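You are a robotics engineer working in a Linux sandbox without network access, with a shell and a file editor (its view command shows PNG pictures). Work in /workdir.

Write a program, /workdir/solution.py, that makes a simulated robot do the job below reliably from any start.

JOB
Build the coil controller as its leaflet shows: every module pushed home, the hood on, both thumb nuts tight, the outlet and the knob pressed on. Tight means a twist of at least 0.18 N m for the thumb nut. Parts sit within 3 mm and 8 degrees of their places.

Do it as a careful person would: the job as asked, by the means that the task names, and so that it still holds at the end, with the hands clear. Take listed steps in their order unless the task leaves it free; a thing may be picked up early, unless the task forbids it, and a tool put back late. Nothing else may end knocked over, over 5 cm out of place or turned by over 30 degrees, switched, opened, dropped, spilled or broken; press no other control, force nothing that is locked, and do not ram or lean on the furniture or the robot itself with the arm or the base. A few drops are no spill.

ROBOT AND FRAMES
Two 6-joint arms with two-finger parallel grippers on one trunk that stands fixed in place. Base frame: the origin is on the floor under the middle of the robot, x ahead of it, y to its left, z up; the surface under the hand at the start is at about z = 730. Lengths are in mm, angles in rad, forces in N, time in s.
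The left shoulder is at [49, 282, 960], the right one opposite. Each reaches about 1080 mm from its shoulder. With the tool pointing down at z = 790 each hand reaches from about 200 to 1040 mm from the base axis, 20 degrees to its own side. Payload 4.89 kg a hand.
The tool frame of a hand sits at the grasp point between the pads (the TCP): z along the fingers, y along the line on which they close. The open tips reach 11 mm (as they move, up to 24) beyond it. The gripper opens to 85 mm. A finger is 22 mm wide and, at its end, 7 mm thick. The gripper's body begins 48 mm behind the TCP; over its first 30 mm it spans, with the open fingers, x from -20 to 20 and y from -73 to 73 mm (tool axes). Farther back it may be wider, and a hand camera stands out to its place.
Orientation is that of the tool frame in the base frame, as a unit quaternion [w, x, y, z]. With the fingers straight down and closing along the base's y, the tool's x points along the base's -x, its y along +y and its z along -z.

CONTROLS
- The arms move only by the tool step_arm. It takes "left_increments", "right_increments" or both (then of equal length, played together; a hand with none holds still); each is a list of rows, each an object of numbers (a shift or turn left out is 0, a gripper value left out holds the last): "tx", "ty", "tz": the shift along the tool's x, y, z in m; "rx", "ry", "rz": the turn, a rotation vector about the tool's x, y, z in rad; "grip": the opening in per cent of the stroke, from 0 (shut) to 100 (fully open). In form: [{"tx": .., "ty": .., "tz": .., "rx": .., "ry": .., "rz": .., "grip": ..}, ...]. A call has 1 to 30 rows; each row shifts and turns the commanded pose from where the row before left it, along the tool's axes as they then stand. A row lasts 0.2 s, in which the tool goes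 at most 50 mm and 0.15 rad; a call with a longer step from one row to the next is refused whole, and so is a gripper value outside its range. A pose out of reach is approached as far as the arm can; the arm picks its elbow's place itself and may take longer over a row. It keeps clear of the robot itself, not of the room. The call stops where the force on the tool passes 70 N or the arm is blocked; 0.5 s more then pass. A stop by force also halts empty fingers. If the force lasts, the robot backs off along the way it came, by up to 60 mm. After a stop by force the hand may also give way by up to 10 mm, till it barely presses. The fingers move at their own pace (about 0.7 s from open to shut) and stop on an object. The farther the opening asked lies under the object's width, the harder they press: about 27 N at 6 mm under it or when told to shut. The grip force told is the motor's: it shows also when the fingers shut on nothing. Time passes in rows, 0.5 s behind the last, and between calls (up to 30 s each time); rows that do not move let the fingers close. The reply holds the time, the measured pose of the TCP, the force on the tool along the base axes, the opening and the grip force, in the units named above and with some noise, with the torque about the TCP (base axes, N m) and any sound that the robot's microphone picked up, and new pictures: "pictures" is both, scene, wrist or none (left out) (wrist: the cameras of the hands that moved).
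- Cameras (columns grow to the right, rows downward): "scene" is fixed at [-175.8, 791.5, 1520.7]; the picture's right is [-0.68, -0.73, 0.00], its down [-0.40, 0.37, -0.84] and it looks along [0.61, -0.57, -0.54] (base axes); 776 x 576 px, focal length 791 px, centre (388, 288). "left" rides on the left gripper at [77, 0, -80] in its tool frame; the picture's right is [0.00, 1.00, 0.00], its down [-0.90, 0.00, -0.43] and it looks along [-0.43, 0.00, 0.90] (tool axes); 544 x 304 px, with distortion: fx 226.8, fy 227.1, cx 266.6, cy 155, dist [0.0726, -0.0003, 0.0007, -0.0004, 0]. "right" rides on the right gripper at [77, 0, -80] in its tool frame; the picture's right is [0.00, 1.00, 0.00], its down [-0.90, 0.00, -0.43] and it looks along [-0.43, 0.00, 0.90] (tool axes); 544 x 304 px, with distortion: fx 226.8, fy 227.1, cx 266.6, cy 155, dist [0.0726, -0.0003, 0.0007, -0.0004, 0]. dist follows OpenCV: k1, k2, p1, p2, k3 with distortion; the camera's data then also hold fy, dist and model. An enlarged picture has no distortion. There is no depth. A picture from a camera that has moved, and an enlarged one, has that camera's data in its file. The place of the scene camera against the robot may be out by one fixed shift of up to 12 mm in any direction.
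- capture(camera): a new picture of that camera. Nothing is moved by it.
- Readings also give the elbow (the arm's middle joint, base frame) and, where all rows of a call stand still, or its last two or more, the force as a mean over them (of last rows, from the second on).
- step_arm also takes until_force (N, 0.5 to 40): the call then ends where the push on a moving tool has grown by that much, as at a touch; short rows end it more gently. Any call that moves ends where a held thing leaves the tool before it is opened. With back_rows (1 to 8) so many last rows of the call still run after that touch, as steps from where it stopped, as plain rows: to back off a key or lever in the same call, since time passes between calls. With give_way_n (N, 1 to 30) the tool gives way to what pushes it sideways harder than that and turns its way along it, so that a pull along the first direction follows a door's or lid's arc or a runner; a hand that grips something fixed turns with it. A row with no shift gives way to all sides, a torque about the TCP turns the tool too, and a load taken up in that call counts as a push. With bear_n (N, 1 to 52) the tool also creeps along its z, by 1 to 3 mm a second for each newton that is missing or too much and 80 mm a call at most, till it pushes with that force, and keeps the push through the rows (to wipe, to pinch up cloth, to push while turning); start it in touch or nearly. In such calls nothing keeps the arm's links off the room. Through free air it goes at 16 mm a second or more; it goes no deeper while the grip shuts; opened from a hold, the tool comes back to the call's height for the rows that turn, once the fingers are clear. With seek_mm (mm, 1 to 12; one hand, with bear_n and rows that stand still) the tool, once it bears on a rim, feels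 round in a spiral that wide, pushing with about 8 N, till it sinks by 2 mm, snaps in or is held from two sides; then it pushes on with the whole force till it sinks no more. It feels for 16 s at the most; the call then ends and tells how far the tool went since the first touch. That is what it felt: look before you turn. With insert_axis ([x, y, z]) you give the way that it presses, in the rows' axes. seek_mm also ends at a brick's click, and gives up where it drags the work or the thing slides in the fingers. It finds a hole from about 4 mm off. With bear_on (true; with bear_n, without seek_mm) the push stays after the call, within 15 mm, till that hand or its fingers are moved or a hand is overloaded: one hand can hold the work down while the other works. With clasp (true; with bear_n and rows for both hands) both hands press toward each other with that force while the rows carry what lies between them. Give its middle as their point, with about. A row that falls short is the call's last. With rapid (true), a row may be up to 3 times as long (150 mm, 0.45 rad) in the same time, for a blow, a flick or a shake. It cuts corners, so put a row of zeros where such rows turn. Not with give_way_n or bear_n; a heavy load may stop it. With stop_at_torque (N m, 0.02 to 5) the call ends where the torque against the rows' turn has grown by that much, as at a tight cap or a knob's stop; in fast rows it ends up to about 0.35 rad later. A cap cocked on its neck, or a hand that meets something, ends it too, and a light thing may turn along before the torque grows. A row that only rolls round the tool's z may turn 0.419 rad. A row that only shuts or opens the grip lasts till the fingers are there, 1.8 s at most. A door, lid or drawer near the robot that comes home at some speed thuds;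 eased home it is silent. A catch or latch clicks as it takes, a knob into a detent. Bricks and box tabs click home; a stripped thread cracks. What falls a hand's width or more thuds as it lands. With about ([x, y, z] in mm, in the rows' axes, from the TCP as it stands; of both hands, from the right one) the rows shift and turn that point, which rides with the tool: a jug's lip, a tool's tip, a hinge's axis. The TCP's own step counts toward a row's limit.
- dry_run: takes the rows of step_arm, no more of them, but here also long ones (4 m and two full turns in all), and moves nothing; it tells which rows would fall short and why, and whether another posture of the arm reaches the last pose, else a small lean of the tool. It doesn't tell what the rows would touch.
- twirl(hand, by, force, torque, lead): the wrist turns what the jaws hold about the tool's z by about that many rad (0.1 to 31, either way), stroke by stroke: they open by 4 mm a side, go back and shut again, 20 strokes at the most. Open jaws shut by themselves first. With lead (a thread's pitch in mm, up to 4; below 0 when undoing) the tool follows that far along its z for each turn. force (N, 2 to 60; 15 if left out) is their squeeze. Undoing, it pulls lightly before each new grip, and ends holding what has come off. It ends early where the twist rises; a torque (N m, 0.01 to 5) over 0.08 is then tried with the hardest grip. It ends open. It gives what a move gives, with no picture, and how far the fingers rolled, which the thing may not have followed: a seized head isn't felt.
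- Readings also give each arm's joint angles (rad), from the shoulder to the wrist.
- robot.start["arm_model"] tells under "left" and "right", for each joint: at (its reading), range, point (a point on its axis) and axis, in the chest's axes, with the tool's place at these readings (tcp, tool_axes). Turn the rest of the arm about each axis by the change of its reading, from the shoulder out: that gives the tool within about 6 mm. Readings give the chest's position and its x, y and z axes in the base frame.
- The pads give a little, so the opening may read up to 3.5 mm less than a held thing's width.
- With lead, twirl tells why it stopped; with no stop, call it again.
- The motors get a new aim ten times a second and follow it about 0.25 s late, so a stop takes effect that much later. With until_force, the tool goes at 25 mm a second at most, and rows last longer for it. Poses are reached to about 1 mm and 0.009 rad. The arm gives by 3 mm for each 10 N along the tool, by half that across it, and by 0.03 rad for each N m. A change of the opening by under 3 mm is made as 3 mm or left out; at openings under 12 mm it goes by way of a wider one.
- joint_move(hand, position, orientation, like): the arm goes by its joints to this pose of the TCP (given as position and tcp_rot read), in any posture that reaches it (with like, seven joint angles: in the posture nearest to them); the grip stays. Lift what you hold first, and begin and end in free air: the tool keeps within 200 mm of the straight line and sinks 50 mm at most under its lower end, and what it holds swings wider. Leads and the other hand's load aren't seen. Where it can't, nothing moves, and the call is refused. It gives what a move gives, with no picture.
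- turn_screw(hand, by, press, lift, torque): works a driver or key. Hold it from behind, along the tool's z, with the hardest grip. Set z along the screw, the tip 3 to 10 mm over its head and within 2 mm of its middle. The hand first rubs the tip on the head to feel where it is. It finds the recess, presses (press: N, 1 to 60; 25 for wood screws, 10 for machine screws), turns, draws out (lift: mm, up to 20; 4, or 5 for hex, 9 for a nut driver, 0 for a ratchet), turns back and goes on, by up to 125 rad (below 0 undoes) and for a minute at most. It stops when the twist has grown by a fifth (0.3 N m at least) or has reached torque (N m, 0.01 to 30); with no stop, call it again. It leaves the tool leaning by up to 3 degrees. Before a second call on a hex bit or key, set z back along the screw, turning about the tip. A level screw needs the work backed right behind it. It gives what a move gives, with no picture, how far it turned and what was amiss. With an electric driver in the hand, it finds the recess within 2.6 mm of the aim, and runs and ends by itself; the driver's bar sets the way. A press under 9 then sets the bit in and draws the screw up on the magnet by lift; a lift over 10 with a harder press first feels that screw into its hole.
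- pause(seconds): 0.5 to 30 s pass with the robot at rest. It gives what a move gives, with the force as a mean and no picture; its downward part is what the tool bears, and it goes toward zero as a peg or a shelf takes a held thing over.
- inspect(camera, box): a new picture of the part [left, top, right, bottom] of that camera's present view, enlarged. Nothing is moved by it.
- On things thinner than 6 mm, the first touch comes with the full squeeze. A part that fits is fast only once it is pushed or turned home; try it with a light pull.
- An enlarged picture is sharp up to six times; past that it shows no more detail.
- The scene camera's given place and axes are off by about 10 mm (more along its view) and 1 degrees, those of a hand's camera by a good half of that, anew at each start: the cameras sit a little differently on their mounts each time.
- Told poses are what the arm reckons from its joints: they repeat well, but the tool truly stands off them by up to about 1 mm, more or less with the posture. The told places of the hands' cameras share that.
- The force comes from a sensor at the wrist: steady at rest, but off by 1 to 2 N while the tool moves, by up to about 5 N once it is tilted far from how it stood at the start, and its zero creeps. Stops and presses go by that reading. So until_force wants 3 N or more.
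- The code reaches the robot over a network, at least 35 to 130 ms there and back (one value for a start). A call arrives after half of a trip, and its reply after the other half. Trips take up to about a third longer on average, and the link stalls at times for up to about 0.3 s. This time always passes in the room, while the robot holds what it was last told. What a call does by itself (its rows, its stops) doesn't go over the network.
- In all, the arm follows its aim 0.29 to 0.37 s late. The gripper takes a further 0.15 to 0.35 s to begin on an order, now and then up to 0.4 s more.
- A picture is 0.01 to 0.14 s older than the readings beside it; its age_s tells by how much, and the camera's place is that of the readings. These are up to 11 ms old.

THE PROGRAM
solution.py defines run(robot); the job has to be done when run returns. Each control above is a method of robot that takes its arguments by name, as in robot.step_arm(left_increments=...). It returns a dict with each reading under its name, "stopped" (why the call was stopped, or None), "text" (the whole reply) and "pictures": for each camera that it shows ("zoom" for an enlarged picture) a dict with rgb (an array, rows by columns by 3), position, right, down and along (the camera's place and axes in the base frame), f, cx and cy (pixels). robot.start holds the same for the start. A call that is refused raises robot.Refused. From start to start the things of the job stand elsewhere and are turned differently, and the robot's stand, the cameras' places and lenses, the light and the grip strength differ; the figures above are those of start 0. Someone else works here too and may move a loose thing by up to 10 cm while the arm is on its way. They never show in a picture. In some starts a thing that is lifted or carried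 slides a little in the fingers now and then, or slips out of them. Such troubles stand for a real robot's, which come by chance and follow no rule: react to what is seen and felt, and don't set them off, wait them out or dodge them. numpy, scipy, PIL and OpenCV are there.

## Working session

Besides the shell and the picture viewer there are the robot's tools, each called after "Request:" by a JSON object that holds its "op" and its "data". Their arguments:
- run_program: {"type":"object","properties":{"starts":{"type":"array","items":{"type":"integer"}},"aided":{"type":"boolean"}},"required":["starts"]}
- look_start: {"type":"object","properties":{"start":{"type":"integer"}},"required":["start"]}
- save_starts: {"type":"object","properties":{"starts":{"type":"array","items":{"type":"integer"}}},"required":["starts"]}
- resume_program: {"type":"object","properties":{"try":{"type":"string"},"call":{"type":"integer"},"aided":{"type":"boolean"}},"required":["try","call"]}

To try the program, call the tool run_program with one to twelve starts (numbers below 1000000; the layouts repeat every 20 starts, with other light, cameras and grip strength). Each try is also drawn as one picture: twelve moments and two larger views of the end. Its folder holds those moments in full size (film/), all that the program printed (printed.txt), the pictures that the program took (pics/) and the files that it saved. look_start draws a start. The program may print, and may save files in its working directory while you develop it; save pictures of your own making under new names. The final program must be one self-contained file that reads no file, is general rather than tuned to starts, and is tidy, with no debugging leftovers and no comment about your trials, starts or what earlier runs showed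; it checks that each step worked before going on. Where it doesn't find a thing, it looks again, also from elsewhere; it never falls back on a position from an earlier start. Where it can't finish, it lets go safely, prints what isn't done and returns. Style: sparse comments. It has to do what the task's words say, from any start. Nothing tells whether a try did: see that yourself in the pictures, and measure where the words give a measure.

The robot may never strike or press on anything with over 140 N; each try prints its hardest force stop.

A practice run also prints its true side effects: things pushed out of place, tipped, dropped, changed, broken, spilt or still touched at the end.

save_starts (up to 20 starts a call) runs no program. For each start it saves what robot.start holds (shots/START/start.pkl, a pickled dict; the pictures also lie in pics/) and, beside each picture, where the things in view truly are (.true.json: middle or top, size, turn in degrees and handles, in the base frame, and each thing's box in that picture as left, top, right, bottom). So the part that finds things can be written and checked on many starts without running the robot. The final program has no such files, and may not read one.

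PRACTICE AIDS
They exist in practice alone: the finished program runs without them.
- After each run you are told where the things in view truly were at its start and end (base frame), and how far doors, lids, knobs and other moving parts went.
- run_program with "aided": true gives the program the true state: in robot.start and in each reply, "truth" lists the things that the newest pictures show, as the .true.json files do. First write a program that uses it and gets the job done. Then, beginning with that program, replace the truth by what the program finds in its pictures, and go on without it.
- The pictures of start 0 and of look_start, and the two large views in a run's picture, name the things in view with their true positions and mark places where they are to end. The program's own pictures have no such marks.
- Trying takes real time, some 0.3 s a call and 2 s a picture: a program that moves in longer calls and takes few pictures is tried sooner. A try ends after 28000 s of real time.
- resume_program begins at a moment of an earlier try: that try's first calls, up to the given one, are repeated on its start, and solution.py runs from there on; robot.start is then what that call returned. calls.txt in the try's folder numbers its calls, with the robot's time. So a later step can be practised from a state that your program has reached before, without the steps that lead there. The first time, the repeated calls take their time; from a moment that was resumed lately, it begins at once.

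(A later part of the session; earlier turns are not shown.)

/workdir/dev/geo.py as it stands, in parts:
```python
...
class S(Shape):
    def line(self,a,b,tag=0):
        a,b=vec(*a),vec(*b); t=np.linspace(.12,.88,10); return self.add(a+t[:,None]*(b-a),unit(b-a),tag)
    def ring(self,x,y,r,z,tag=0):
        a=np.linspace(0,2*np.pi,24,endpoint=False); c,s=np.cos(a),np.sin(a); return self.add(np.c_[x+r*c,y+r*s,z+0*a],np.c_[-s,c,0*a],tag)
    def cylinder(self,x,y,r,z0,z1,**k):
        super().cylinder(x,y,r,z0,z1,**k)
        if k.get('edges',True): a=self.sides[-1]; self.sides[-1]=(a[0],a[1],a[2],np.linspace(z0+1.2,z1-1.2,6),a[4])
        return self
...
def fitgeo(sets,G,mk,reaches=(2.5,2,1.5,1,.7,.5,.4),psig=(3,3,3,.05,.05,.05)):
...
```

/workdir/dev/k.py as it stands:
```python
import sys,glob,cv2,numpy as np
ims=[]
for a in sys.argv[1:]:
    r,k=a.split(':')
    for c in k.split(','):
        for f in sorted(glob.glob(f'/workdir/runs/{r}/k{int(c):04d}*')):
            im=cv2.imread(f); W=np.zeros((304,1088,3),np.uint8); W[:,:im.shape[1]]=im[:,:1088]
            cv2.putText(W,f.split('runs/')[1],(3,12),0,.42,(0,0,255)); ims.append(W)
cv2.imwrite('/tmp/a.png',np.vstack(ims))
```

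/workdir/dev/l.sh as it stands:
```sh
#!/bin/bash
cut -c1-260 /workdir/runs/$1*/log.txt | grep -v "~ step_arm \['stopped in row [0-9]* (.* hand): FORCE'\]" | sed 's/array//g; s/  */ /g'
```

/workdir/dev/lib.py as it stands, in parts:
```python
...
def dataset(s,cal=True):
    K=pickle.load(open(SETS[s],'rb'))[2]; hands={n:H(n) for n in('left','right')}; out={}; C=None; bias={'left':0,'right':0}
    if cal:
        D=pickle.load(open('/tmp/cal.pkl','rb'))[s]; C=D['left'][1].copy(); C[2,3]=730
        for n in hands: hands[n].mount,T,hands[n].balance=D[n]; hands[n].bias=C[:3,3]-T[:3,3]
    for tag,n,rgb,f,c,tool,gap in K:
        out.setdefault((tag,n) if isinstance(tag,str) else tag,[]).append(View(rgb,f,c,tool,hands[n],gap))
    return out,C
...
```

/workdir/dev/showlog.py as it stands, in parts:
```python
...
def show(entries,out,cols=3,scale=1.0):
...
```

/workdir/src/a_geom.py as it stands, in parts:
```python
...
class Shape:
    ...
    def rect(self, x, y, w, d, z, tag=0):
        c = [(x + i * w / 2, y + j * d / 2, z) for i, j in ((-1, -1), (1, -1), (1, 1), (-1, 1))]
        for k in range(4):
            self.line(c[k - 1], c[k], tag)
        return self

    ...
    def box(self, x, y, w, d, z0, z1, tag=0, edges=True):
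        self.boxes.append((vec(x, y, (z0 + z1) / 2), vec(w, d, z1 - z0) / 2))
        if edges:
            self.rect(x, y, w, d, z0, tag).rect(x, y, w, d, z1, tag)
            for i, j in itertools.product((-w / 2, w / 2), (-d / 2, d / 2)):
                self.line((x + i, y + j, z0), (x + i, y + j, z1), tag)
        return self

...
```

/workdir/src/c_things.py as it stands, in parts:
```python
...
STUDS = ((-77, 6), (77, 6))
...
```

View /tmp/a.png

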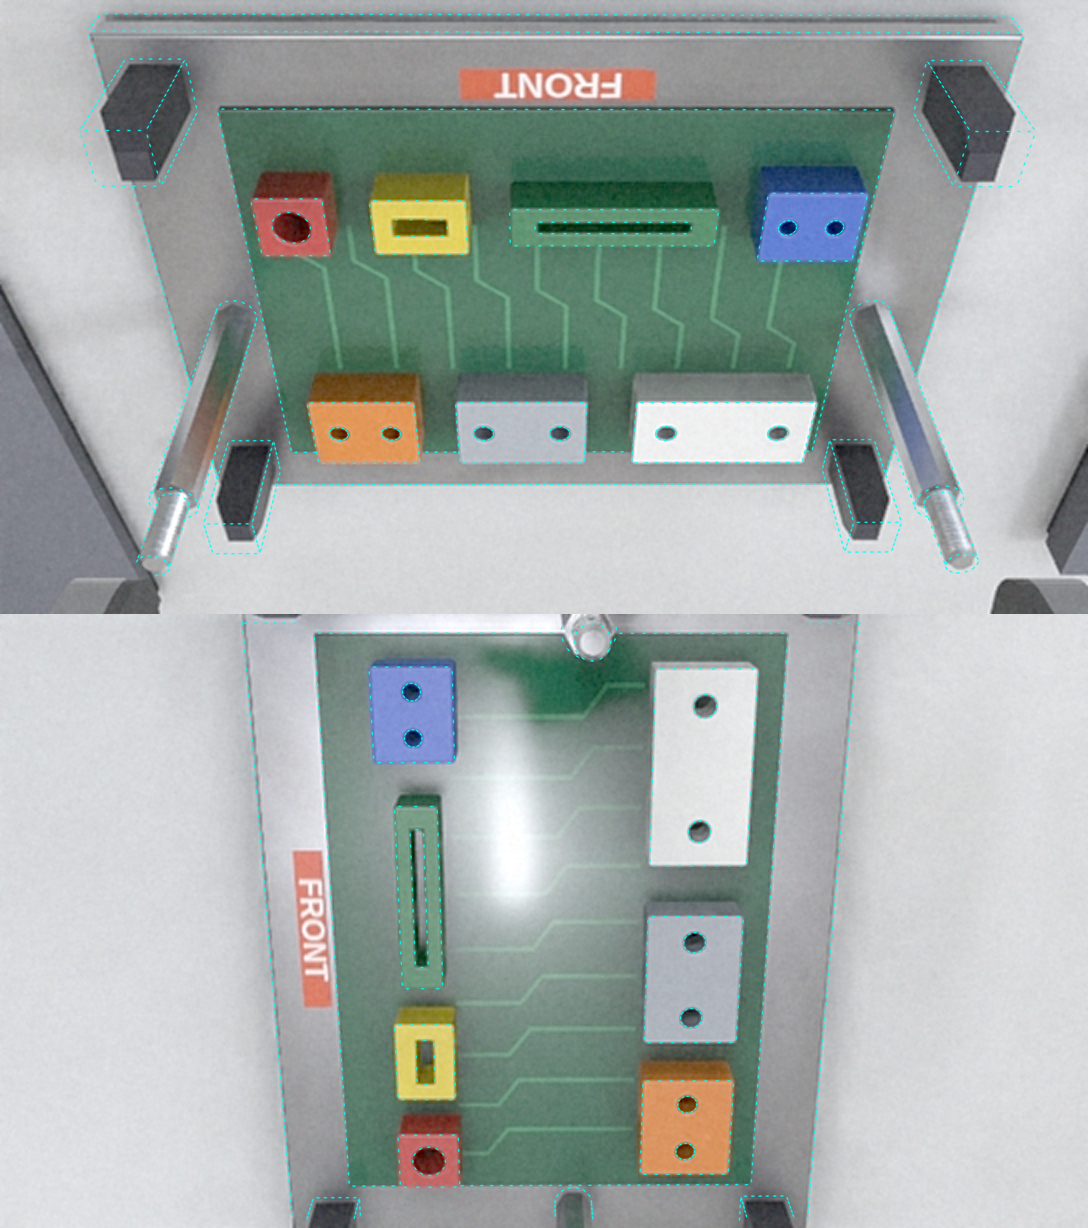

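```bash
cd /workdir && cat > /tmp/v.py <<'E'
import sys; sys.path.insert(0,'/workdir/dev')
from geo import *
def mk(pw,pd,pz,gx,gy,g,gs,gt,tw,sr,st,sz,pcb,sb):
    s=S(2.5).box(0,0,pw,pd,0,pz,edges=False).rect(0,0,pw,pd,pz).rect(0,0,140,104,pcb)
    top=21.6
    for x, y, w, d in ((56, -30, 14.7, 14.7), (29, -30, 19.8, 13.8), (-12, -30, 43.7, 9.4), (-54, -30, 20.6, 17.6),(47, 33, 25.8, 21.8), (8, 33, 31.8, 21.8), (-42, 33, 43.8, 21.8)):
        s.box(x,y,w,d,sb,top)
    s.ring(56, -30, 4, top).rect(29, -30, 11.8, 4.3, top).rect(-12, -30, 33.1, 3, top)
    for x, y, pitch, r in ((-54, -30, 10, 1.9), (47, 33, 13, 2.3), (8, 33, 19, 2.5), (-42, 33, 28, 2.5)):
        s.ring(x - pitch / 2, y, r, top).ring(x + pitch / 2, y, r, top)
    for i,j in itertools.product((-1,1),(-1,1)):
        x,y=i*gx,j*gy
        s.box(x,y,g,g,pz,gs,edges=False).rect(x,y,g,g,pz)
        for a,b in itertools.product((-1,1),(-1,1)): s.line((x+a*g/2,y+b*g/2,pz),(x+a*g/2,y+b*g/2,gs))
        s.box(x-i*(g-tw)/2,y-j*(g-tw)/2,tw,tw,gs,gt,edges=False).rect(x-i*(g-tw)/2,y-j*(g-tw)/2,tw,tw,gt)
        s.line((x+i*g/2,y+j*g/2,gs),(x+i*(tw-g/2),y+j*(tw-g/2),gt)).line((x+i*g/2,y-j*g/2,gs),(x+i*(tw-g/2),y-j*g/2,gt)).line((x-i*g/2,y+j*g/2,gs),(x-i*g/2,y+j*(tw-g/2),gt))
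    for x,y in STUDS: s.cylinder(x,y,4.5,8,sz,edges=False).cylinder(x,y,sr,sz,st,rims=(False,True))
    return s
sets=[]
for st in (3,8,12):
    D,C=dataset(st); sets.append((D['cal','left']+D['cal','right'],C))
ims=fitgeo(sets,dict(pw=(186,1),pd=(136,1),pz=(8,1),gx=(81,1),gy=(56,1),g=(12,1),gs=(27,3),gt=(35,2),tw=(7,2),sr=(2.8,.3),st=(80.5,1),sz=(66,0),pcb=(10.4,.5),sb=(10.4,.5)),mk,psig=(1,1,1,.003,.003,.01))
show([ims[1],ims[5]],'/tmp/a.png',1)
E
time python3 /tmp/v.py
```

```text
{'pw': 185.3, 'pd': 135.35, 'pz': 8.77, 'gx': 81.11, 'gy': 56.06, 'g': 10.24, 'gs': 27.65, 'gt': 35.8, 'tw': 6.33, 'sr': 2.98, 'st': 79.54, 'sz': 66.0, 'pcb': 10.35, 'sb': 11.21} [[657.808, 80.361, 729.991, 0.002, -0.0, -1.569], [658.271, 129.867, 730.104, 0.0, -0.002, -1.57], [608.186, 29.938, 729.995, 0.001, -0.0, -1.57]]
real	0m6.786s
user	0m7.526s
sys	0m0.275s
```

View /tmp/a.png

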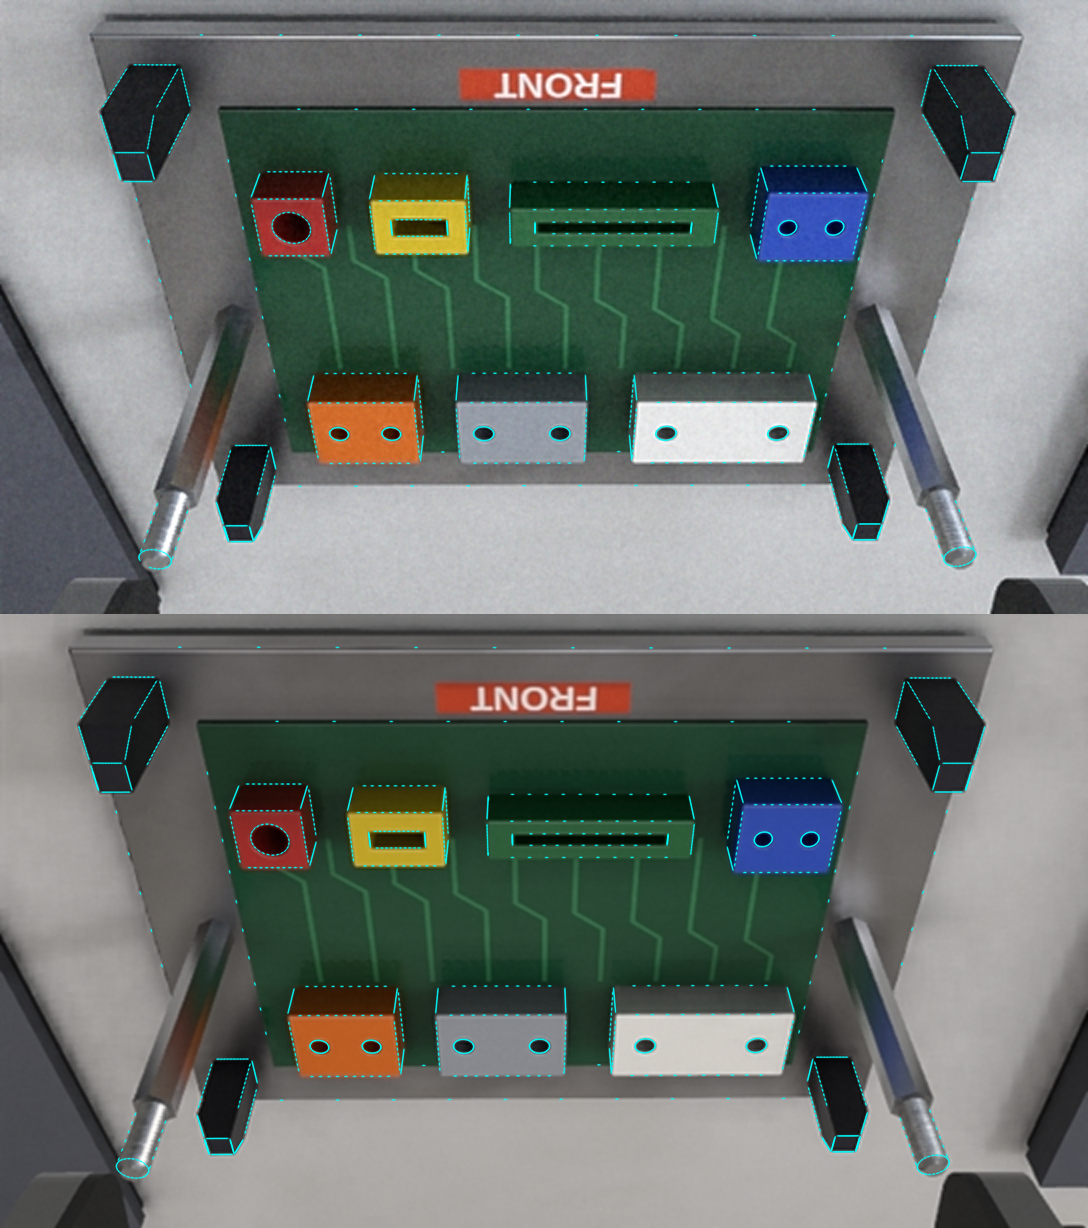

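Request:
{"op": "run_program", "data": {"starts": [0,1,2,3,5,9,14,17]}}

```text
start 0: the program ran to its end; ended at 1884 s after 778 calls; force stops 0; side effects: none; picture: runs/011_start0/film.png
truly, at the start (base frame, mm): controller hood middle [656.0, -237.0, 779.0], turned -86.0 degrees; power module middle [558.0, 325.0, 757.0], turned -90.0 degrees; heat sink middle [618.0, 267.0, 757.0], turned -90.0 degrees; relay middle [678.0, 255.0, 756.0], turned -90.0 degrees; capacitor middle [509.0, 199.0, 740.0], turned 72.0 degrees; control card middle [648.0, 364.0, 752.0], turned -19.0 degrees; probe module middle [736.0, 121.0, 737.0], turned -79.0 degrees; plug-in fuse middle [582.0, 164.0, 737.0], turned -37.0 degrees; thumb nut middle [560.0, -111.0, 739.0], turned -68.0 degrees; thumb nut middle [530.0, -220.0, 743.0], turned 94.0 degrees; coil outlet middle [533.0, -268.0, 745.0], turned -86.0 degrees; heat knob middle [537.0, -316.0, 744.0], turned -86.0 degrees; module block middle [618.0, 275.0, 738.0], turned -90.0 degrees; controller chassis middle [608.0, 30.0, 770.0], turned -90.0 degrees; hood mat middle [616.0, -240.0, 734.0], turned -86.0 degrees; controller leaflet middle [867.0, 37.0, 863.0], turned -90.0 degrees
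truly, at the end (base frame, mm): controller hood middle [608.0, 31.0, 779.0], turned -91.0 degrees; power module middle [641.0, 72.0, 763.0], turned -91.0 degrees; heat sink middle [640.0, 23.0, 764.0], turned 89.0 degrees; relay middle [640.0, -17.0, 762.0], turned -91.0 degrees; capacitor middle [578.0, 85.0, 763.0], turned -91.0 degrees; control card middle [578.0, 43.0, 764.0], turned 89.0 degrees; probe module middle [577.0, 2.0, 760.0], turned -92.0 degrees; plug-in fuse middle [577.0, -25.0, 759.0], turned -162.0 degrees; thumb nut middle [614.0, 108.0, 808.0], turned 83.0 degrees; thumb nut middle [613.0, -46.0, 808.0], turned -118.0 degrees; coil outlet middle [570.0, 81.0, 801.0], turned 95.0 degrees; heat knob middle [568.0, -15.0, 809.0], turned 92.0 degrees; module block middle [618.0, 275.0, 738.0], turned -90.0 degrees; teal t-shirt middle [651.0, -532.0, 774.0], its own corners (two of the hem, then the upper outer ends) [[643.0, -438.0, 733.0], [670.0, -542.0, 732.0], [522.0, -451.0, 742.0], [710.0, -463.0, 731.0]], the middle of its top edge [619.0, -642.0, 734.0], 12% lying open; hood mat middle [616.0, -240.0, 734.0], turned -86.0 degrees
Trying again: the fuse slipped out of the right hand.
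Trying again: the fuse leaves no room for the other hand.
Trying again: the fuse leaves no room for the other hand.
Trying again: the capacitor cannot be fitted as it is held.
Trying again: the fingers find no room at the capacitor.
Trying again: the capacitor is no longer where it was.
Trying again: the capacitor is no longer where it was.
The coil controller is built.

start 1: the program ran to its end; ended at 1422 s after 620 calls; force stops 0; side effects: none; picture: runs/011_start1/film.png
truly, at the start (base frame, mm): controller hood middle [723.0, -311.0, 777.0], turned -153.0 degrees; power module middle [558.0, 325.0, 757.0], turned -90.0 degrees; heat sink middle [755.0, 323.0, 743.0], turned 117.0 degrees; relay middle [475.0, 145.0, 742.0], turned -87.0 degrees; capacitor middle [618.0, 335.0, 756.0], turned -90.0 degrees; control card middle [718.0, 176.0, 742.0], turned -20.0 degrees; probe module middle [558.0, 225.0, 754.0], turned -90.0 degrees; plug-in fuse middle [632.0, 164.0, 737.0], turned -39.0 degrees; thumb nut middle [536.0, -187.0, 743.0], turned 97.0 degrees; thumb nut middle [541.0, -233.0, 743.0], turned 97.0 degrees; coil outlet middle [547.0, -281.0, 745.0], turned -83.0 degrees; heat knob middle [553.0, -328.0, 744.0], turned -83.0 degrees; hood mat middle [629.0, -248.0, 734.0], turned -83.0 degrees; module block middle [618.0, 275.0, 738.0], turned -90.0 degrees; controller chassis middle [608.0, 30.0, 770.0], turned -90.0 degrees; teal t-shirt middle [651.0, -532.0, 774.0], its own corners (two of the hem, then the upper outer ends) [[643.0, -438.0, 733.0], [670.0, -542.0, 732.0], [522.0, -451.0, 742.0], [710.0, -463.0, 731.0]], the middle of its top edge [619.0, -642.0, 734.0], 12% lying open
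truly, at the end (base frame, mm): controller hood middle [608.0, 30.0, 779.0], turned -90.0 degrees; power module middle [641.0, 72.0, 763.0], turned -90.0 degrees; heat sink middle [641.0, 22.0, 764.0], turned 90.0 degrees; relay middle [641.0, -17.0, 762.0], turned -90.0 degrees; capacitor middle [578.0, 84.0, 763.0], turned -90.0 degrees; control card middle [578.0, 42.0, 764.0], turned 90.0 degrees; probe module middle [578.0, 1.0, 761.0], turned -90.0 degrees; plug-in fuse middle [578.0, -26.0, 759.0], turned 157.0 degrees; thumb nut middle [614.0, -47.0, 808.0], turned -152.0 degrees; thumb nut middle [614.0, 107.0, 808.0], turned -100.0 degrees; coil outlet middle [570.0, 80.0, 801.0], turned 98.0 degrees; heat knob middle [568.0, -16.0, 809.0], turned 97.0 degrees; module block middle [618.0, 281.0, 738.0], turned -89.0 degrees; teal t-shirt middle [651.0, -532.0, 774.0], its own corners (two of the hem, then the upper outer ends) [[643.0, -438.0, 733.0], [670.0, -542.0, 732.0], [522.0, -451.0, 742.0], [710.0, -463.0, 731.0]], the middle of its top edge [619.0, -642.0, 734.0], 12% lying open; hood mat middle [629.0, -248.0, 734.0], turned -83.0 degrees
Trying again: the fuse leaves no room for the other hand.
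Trying again: the control card is no longer where it was.
Trying again: the capacitor is no longer where it was.
The coil controller is built.

start 2: the program ran to its end; ended at 1385 s after 581 calls; force stops 0; side effects: none; picture: runs/011_start2/film.png
truly, at the start (base frame, mm): controller hood middle [772.0, -275.0, 777.0], turned 2.0 degrees; power module middle [677.0, 212.0, 746.0], turned -12.0 degrees; heat sink middle [668.0, 317.0, 757.0], turned -90.0 degrees; relay middle [728.0, 305.0, 756.0], turned -90.0 degrees; capacitor middle [471.0, 242.0, 740.0], turned 50.0 degrees; control card middle [728.0, 375.0, 758.0], turned -90.0 degrees; probe module middle [608.0, 275.0, 754.0], turned -90.0 degrees; plug-in fuse middle [603.0, 436.0, 737.0], turned -41.0 degrees; thumb nut middle [605.0, -126.0, 743.0], turned 89.0 degrees; thumb nut middle [605.0, -172.0, 743.0], turned 89.0 degrees; coil outlet middle [604.0, -220.0, 745.0], turned -91.0 degrees; heat knob middle [604.0, -268.0, 744.0], turned -91.0 degrees; module block middle [668.0, 325.0, 738.0], turned -90.0 degrees; hood mat middle [690.0, -199.0, 734.0], turned -91.0 degrees; controller chassis middle [658.0, 80.0, 770.0], turned -90.0 degrees; teal t-shirt middle [701.0, -481.0, 774.0], its own corners (two of the hem, then the upper outer ends) [[693.0, -388.0, 733.0], [720.0, -492.0, 732.0], [572.0, -401.0, 742.0], [760.0, -413.0, 731.0]], the middle of its top edge [669.0, -592.0, 734.0], 12% lying open
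truly, at the end (base frame, mm): controller hood middle [659.0, 81.0, 779.0], turned -90.0 degrees; power module middle [691.0, 123.0, 763.0], turned -90.0 degrees; heat sink middle [691.0, 72.0, 764.0], turned 90.0 degrees; relay middle [691.0, 33.0, 763.0], turned -90.0 degrees; capacitor middle [628.0, 135.0, 763.0], turned -90.0 degrees; control card middle [628.0, 93.0, 764.0], turned 90.0 degrees; probe module middle [628.0, 51.0, 761.0], turned -90.0 degrees; plug-in fuse middle [628.0, 25.0, 759.0], turned -3.0 degrees; thumb nut middle [664.0, 3.0, 808.0], turned -101.0 degrees; thumb nut middle [664.0, 157.0, 808.0], turned 39.0 degrees; coil outlet middle [621.0, 131.0, 801.0], turned 90.0 degrees; heat knob middle [619.0, 35.0, 809.0], turned 89.0 degrees; module block middle [668.0, 323.0, 738.0], turned -89.0 degrees; teal t-shirt middle [701.0, -481.0, 774.0], its own corners (two of the hem, then the upper outer ends) [[693.0, -388.0, 733.0], [720.0, -492.0, 732.0], [572.0, -401.0, 742.0], [760.0, -413.0, 731.0]], the middle of its top edge [669.0, -592.0, 734.0], 12% lying open
Trying again: the heat sink is no longer where it was.
Trying again: the heat sink is no longer where it was.
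Trying again: the control card is no longer where it was.
The coil controller is built.

start 3: the program ran to its end; ended at 1170 s after 574 calls; force stops 0; side effects: none; picture: runs/011_start3/film.png
truly, at the start (base frame, mm): controller hood middle [732.0, -211.0, 779.0], turned -80.0 degrees; power module middle [608.0, 375.0, 757.0], turned -90.0 degrees; heat sink middle [668.0, 317.0, 757.0], turned -90.0 degrees; relay middle [728.0, 305.0, 756.0], turned -90.0 degrees; capacitor middle [768.0, 353.0, 740.0], turned -180.0 degrees; control card middle [728.0, 375.0, 758.0], turned -90.0 degrees; probe module middle [484.0, 239.0, 737.0], turned -156.0 degrees; plug-in fuse middle [600.0, 217.0, 737.0], turned 171.0 degrees; thumb nut middle [585.0, -94.0, 743.0], turned 95.0 degrees; thumb nut middle [589.0, -140.0, 743.0], turned 95.0 degrees; coil outlet middle [593.0, -188.0, 745.0], turned -85.0 degrees; heat knob middle [597.0, -236.0, 744.0], turned -85.0 degrees; hood mat middle [676.0, -159.0, 734.0], turned -85.0 degrees; module block middle [668.0, 325.0, 738.0], turned -90.0 degrees; controller chassis middle [658.0, 80.0, 770.0], turned -90.0 degrees; teal t-shirt middle [701.0, -482.0, 774.0], its own corners (two of the hem, then the upper outer ends) [[693.0, -388.0, 733.0], [720.0, -492.0, 732.0], [572.0, -401.0, 742.0], [760.0, -413.0, 731.0]], the middle of its top edge [669.0, -592.0, 734.0], 12% lying open
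truly, at the end (base frame, mm): controller hood middle [732.0, -211.0, 779.0], turned -80.0 degrees; power module middle [691.0, 122.0, 763.0], turned -90.0 degrees; heat sink middle [691.0, 72.0, 764.0], turned 90.0 degrees; relay middle [691.0, 33.0, 763.0], turned -90.0 degrees; capacitor middle [501.0, 73.0, 750.0], turned -90.0 degrees; control card middle [628.0, 92.0, 764.0], turned 90.0 degrees; probe module middle [628.0, 51.0, 760.0], turned -89.0 degrees; plug-in fuse middle [628.0, 24.0, 759.0], turned -26.0 degrees; thumb nut middle [585.0, -94.0, 743.0], turned 95.0 degrees; thumb nut middle [589.0, -140.0, 743.0], turned 95.0 degrees; coil outlet middle [593.0, -188.0, 745.0], turned -85.0 degrees; heat knob middle [597.0, -236.0, 744.0], turned -85.0 degrees; module block middle [668.0, 325.0, 738.0], turned -90.0 degrees; teal t-shirt middle [701.0, -482.0, 774.0], its own corners (two of the hem, then the upper outer ends) [[693.0, -388.0, 733.0], [720.0, -492.0, 732.0], [572.0, -401.0, 742.0], [760.0, -413.0, 731.0]], the middle of its top edge [669.0, -592.0, 734.0], 12% lying open
Trying again: the fuse slipped out of the left hand.
Trying again: the fuse could not be lined up.
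Trying again: the probe module slipped out of the left hand.
Trying again: the probe module is no longer where it was.
Trying again: the fingers find no room at the probe module.
Trying again: the fingers find no room at the probe module.
Trying again: the probe module is no longer where it was.
Trying again: the fingers find no room at the probe module.
Trying again: the fingers find no room at the probe module.
Trying again: the capacitor cannot be fitted as it is held.
Stopped: the capacitor is not to be seen.
Not done: capacitor, hood, thumb nut, thumb nut, outlet, knob.

start 5: the program ran to its end; ended at 1384 s after 544 calls; force stops 0; side effects: none; picture: runs/011_start5/film.png
truly, at the start (base frame, mm): controller hood middle [766.0, -270.0, 779.0], turned 108.0 degrees; power module middle [609.0, 306.0, 746.0], turned -107.0 degrees; heat sink middle [718.0, 267.0, 757.0], turned -90.0 degrees; relay middle [851.0, 207.0, 742.0], turned -98.0 degrees; capacitor middle [529.0, 240.0, 740.0], turned 93.0 degrees; control card middle [778.0, 325.0, 758.0], turned -90.0 degrees; probe module middle [658.0, 225.0, 754.0], turned -90.0 degrees; plug-in fuse middle [718.0, 207.0, 752.0], turned -90.0 degrees; thumb nut middle [734.0, -117.0, 739.0], turned -138.0 degrees; thumb nut middle [642.0, -203.0, 743.0], turned 89.0 degrees; coil outlet middle [641.0, -251.0, 745.0], turned -91.0 degrees; heat knob middle [639.0, -299.0, 744.0], turned -91.0 degrees; hood mat middle [726.0, -231.0, 734.0], turned -91.0 degrees; module block middle [718.0, 275.0, 738.0], turned -90.0 degrees; controller chassis middle [708.0, 30.0, 770.0], turned -90.0 degrees; teal t-shirt middle [751.0, -532.0, 774.0], its own corners (two of the hem, then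 the upper outer ends) [[743.0, -438.0, 733.0], [770.0, -542.0, 732.0], [622.0, -451.0, 742.0], [810.0, -463.0, 731.0]], the middle of its top edge [719.0, -642.0, 734.0], 12% lying open
truly, at the end (base frame, mm): controller hood middle [709.0, 31.0, 779.0], turned -90.0 degrees; power module middle [742.0, 72.0, 763.0], turned -90.0 degrees; heat sink middle [741.0, 22.0, 764.0], turned 90.0 degrees; relay middle [741.0, -17.0, 763.0], turned -90.0 degrees; capacitor middle [679.0, 84.0, 763.0], turned -90.0 degrees; control card middle [678.0, 42.0, 764.0], turned 90.0 degrees; probe module middle [678.0, 1.0, 760.0], turned -90.0 degrees; plug-in fuse middle [678.0, -26.0, 759.0], turned 90.0 degrees; thumb nut middle [715.0, 107.0, 808.0], turned 161.0 degrees; thumb nut middle [714.0, -47.0, 808.0], turned 17.0 degrees; coil outlet middle [671.0, 81.0, 801.0], turned 88.0 degrees; heat knob middle [669.0, -15.0, 809.0], turned 88.0 degrees; module block middle [718.0, 275.0, 738.0], turned -90.0 degrees
The coil controller is built.

start 9: the program ran to its end; ended at 1933 s after 852 calls; force stops 0; side effects: none; picture: runs/011_start9/film.png
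truly, at the start (base frame, mm): controller hood middle [784.0, -267.0, 777.0], turned 160.0 degrees; power module middle [608.0, 375.0, 757.0], turned -90.0 degrees; heat sink middle [668.0, 317.0, 757.0], turned -90.0 degrees; relay middle [780.0, 291.0, 742.0], turned 107.0 degrees; capacitor middle [844.0, 376.0, 740.0], turned -132.0 degrees; control card middle [674.0, 426.0, 744.0], turned -180.0 degrees; probe module middle [509.0, 201.0, 737.0], turned -2.0 degrees; plug-in fuse middle [668.0, 257.0, 752.0], turned -90.0 degrees; thumb nut middle [591.0, -133.0, 743.0], turned 91.0 degrees; thumb nut middle [592.0, -179.0, 743.0], turned 91.0 degrees; coil outlet middle [593.0, -227.0, 745.0], turned -89.0 degrees; heat knob middle [594.0, -275.0, 744.0], turned -89.0 degrees; teal t-shirt middle [701.0, -481.0, 774.0], its own corners (two of the hem, then the upper outer ends) [[693.0, -388.0, 733.0], [720.0, -492.0, 732.0], [572.0, -401.0, 742.0], [760.0, -413.0, 731.0]], the middle of its top edge [669.0, -592.0, 734.0], 12% lying open; hood mat middle [678.0, -203.0, 734.0], turned -89.0 degrees; module block middle [668.0, 325.0, 738.0], turned -90.0 degrees; controller chassis middle [658.0, 80.0, 770.0], turned -90.0 degrees
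truly, at the end (base frame, mm): controller hood middle [658.0, 79.0, 779.0], turned -90.0 degrees; power module middle [692.0, 121.0, 763.0], turned -90.0 degrees; heat sink middle [692.0, 71.0, 764.0], turned 90.0 degrees; relay middle [692.0, 32.0, 762.0], turned -90.0 degrees; capacitor middle [629.0, 132.0, 763.0], turned 90.0 degrees; control card middle [629.0, 90.0, 764.0], turned 90.0 degrees; probe module middle [629.0, 49.0, 760.0], turned -91.0 degrees; plug-in fuse middle [629.0, 22.0, 758.0], turned 116.0 degrees; thumb nut middle [653.0, -6.0, 811.0], turned 43.0 degrees; thumb nut middle [664.0, 156.0, 808.0], turned -78.0 degrees; heat knob middle [594.0, -275.0, 744.0], turned -89.0 degrees; module block middle [668.0, 325.0, 738.0], turned -90.0 degrees; teal t-shirt middle [701.0, -481.0, 774.0], its own corners (two of the hem, then the upper outer ends) [[693.0, -388.0, 733.0], [720.0, -492.0, 732.0], [572.0, -401.0, 742.0], [760.0, -413.0, 731.0]], the middle of its top edge [669.0, -592.0, 734.0], 12% lying open; hood mat middle [678.0, -203.0, 734.0], turned -89.0 degrees
Trying again: the fuse could not be lined up.
Trying again: the fuse slipped out of the right hand.
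Trying again: the left hand missed the probe module.
Trying again: the fingers find no room at the control card.
Trying again: the capacitor cannot be fitted as it is held.
Trying again: the capacitor cannot be fitted as it is held.
Trying again: the thumb nut does not tighten.
Trying again: the thumb nut leaves no room for the other hand.
Trying again: the thumb nut does not tighten.
Stopped: the thumb nut is not to be seen.
Not done: thumb nut, outlet, knob.

start 14: the program ran to its end; ended at 1791 s after 703 calls; force stops 0; side effects: none; picture: runs/011_start14/film.png
truly, at the start (base frame, mm): controller hood middle [696.0, -289.0, 778.0], turned 89.0 degrees; power module middle [558.0, 225.0, 757.0], turned -90.0 degrees; heat sink middle [618.0, 167.0, 757.0], turned -90.0 degrees; relay middle [654.0, 333.0, 742.0], turned -176.0 degrees; capacitor middle [618.0, 235.0, 756.0], turned -90.0 degrees; control card middle [717.0, 120.0, 744.0], turned 125.0 degrees; probe module middle [512.0, 195.0, 737.0], turned -42.0 degrees; plug-in fuse middle [505.0, 21.0, 738.0], turned -114.0 degrees; thumb nut middle [535.0, -250.0, 743.0], turned 90.0 degrees; thumb nut middle [534.0, -296.0, 743.0], turned 90.0 degrees; coil outlet middle [534.0, -344.0, 745.0], turned -90.0 degrees; heat knob middle [533.0, -392.0, 744.0], turned -90.0 degrees; hood mat middle [619.0, -322.0, 734.0], turned -90.0 degrees; controller chassis middle [608.0, -70.0, 770.0], turned -90.0 degrees; module block middle [618.0, 175.0, 738.0], turned -90.0 degrees; controller leaflet middle [873.0, -40.0, 863.0], turned -90.0 degrees
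truly, at the end (base frame, mm): controller hood middle [607.0, -70.0, 779.0], turned -90.0 degrees; power module middle [640.0, -28.0, 763.0], turned -90.0 degrees; heat sink middle [640.0, -78.0, 764.0], turned 90.0 degrees; relay middle [640.0, -116.0, 763.0], turned -90.0 degrees; capacitor middle [577.0, -16.0, 763.0], turned -90.0 degrees; control card middle [577.0, -57.0, 764.0], turned 90.0 degrees; probe module middle [577.0, -99.0, 760.0], turned -92.0 degrees; plug-in fuse middle [577.0, -126.0, 759.0], turned 90.0 degrees; thumb nut middle [613.0, 7.0, 808.0], turned -125.0 degrees; thumb nut middle [613.0, -147.0, 808.0], turned -136.0 degrees; coil outlet middle [534.0, -344.0, 745.0], turned -90.0 degrees; heat knob middle [533.0, -392.0, 744.0], turned -90.0 degrees; hood mat middle [619.0, -322.0, 734.0], turned -90.0 degrees; module block middle [618.0, 175.0, 738.0], turned -90.0 degrees; teal t-shirt middle [651.0, -632.0, 774.0], its own corners (two of the hem, then the upper outer ends) [[643.0, -538.0, 733.0], [670.0, -642.0, 732.0], [522.0, -551.0, 742.0], [710.0, -563.0, 731.0]], the middle of its top edge [619.0, -742.0, 734.0], 12% lying open
Trying again: the fingers find no room at the outlet.
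Trying again: the fingers find no room at the outlet.
Trying again: the fingers find no room at the outlet.
Trying again: the fingers find no room at the outlet.
Trying again: the fingers find no room at the outlet.
Trying again: the fingers find no room at the outlet.
Trying again: the fingers find no room at the outlet.
Trying again: the fingers find no room at the outlet.
Trying again: the fingers find no room at the outlet.
Trying again: the fingers find no room at the outlet.
Trying again: the fingers find no room at the outlet.
Trying again: the fingers find no room at the outlet.
Stopped: the outlet could not be fitted.
Not done: outlet, knob.

start 17: the program ran to its end; ended at 1960 s after 915 calls; force stops 0; side effects: none; picture: runs/011_start17/film.png
truly, at the start (base frame, mm): controller hood middle [721.0, -108.0, 778.0], turned 180.0 degrees; power module middle [608.0, 375.0, 757.0], turned -90.0 degrees; heat sink middle [668.0, 317.0, 757.0], turned -90.0 degrees; relay middle [781.0, 178.0, 742.0], turned -8.0 degrees; capacitor middle [612.0, 215.0, 740.0], turned -149.0 degrees; control card middle [728.0, 375.0, 758.0], turned -90.0 degrees; probe module middle [782.0, 255.0, 737.0], turned 160.0 degrees; plug-in fuse middle [564.0, 356.0, 737.0], turned -116.0 degrees; thumb nut middle [583.0, -103.0, 743.0], turned 90.0 degrees; thumb nut middle [583.0, -149.0, 743.0], turned 90.0 degrees; coil outlet middle [583.0, -197.0, 745.0], turned -90.0 degrees; heat knob middle [583.0, -245.0, 744.0], turned -90.0 degrees; hood mat middle [668.0, -175.0, 734.0], turned -90.0 degrees; module block middle [668.0, 325.0, 738.0], turned -90.0 degrees; controller chassis middle [658.0, 80.0, 770.0], turned -90.0 degrees; teal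 t-shirt middle [701.0, -482.0, 774.0], its own corners (two of the hem, then the upper outer ends) [[693.0, -388.0, 733.0], [720.0, -492.0, 732.0], [572.0, -401.0, 742.0], [760.0, -413.0, 731.0]], the middle of its top edge [669.0, -592.0, 734.0], 12% lying open
truly, at the end (base frame, mm): controller hood middle [721.0, -108.0, 778.0], turned 180.0 degrees; power module middle [691.0, 122.0, 763.0], turned -90.0 degrees; heat sink middle [691.0, 72.0, 764.0], turned 90.0 degrees; relay middle [691.0, 33.0, 762.0], turned -90.0 degrees; capacitor middle [612.0, 215.0, 740.0], turned -149.0 degrees; control card middle [729.0, 375.0, 758.0], turned -90.0 degrees; probe module middle [782.0, 255.0, 737.0], turned 160.0 degrees; plug-in fuse middle [500.0, 26.0, 745.0], turned 171.0 degrees; thumb nut middle [583.0, -103.0, 743.0], turned 90.0 degrees; thumb nut middle [583.0, -149.0, 743.0], turned 90.0 degrees; coil outlet middle [583.0, -197.0, 745.0], turned -90.0 degrees; heat knob middle [583.0, -245.0, 744.0], turned -90.0 degrees; module block middle [669.0, 325.0, 738.0], turned -90.0 degrees; teal t-shirt middle [701.0, -482.0, 774.0], its own corners (two of the hem, then the upper outer ends) [[693.0, -388.0, 733.0], [720.0, -492.0, 732.0], [572.0, -401.0, 742.0], [760.0, -413.0, 731.0]], the middle of its top edge [669.0, -592.0, 734.0], 12% lying open; hood mat middle [668.0, -175.0, 734.0], turned -90.0 degrees
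Trying again: the fuse could not be lined up.
Trying again: the fuse could not be lined up.
Trying again: the fuse could not be lined up.
Trying again: the fuse could not be lined up.
Trying again: the fuse could not be lined up.
Trying again: the fuse could not be lined up.
Trying again: the fuse could not be lined up.
Trying again: the fuse could not be lined up.
Trying again: the fuse could not be lined up.
Trying again: the fuse could not be lined up.
Trying again: the fuse could not be lined up.
Stopped: the fuse could not be fitted.
Not done: fuse, probe module, control card, capacitor, hood, thumb nut, thumb nut, outlet, knob.
```

```bash
cd /workdir && ls && ls runs | tail -20 && wc -l src/*.py && tail -5 /tmp/mon.txt && cat dev/l.sh dev/k.py
```

```text
__pycache__
build.py
dev
pics
runs
shots
solution.py
src
start0
truth.py
009_start15
009_start16
009_start17
009_start19
009_start2
009_start3
009_start5
009_start6
009_start8
009_start9
010_start18
010_start4
011_start0
011_start1
011_start14
011_start17
011_start2
011_start3
011_start5
011_start9
  230 src/a_geom.py
  281 src/b_vision.py
  148 src/c_things.py
  147 src/c_zfind.py
  238 src/d_hand.py
   68 src/e_cell.py
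  192 src/f_search.py
  147 src/g_grasps.py
  286 src/h_job.py
 1737 totaltail: cannot open '/tmp/mon.txt' for reading: No such file or directory
```

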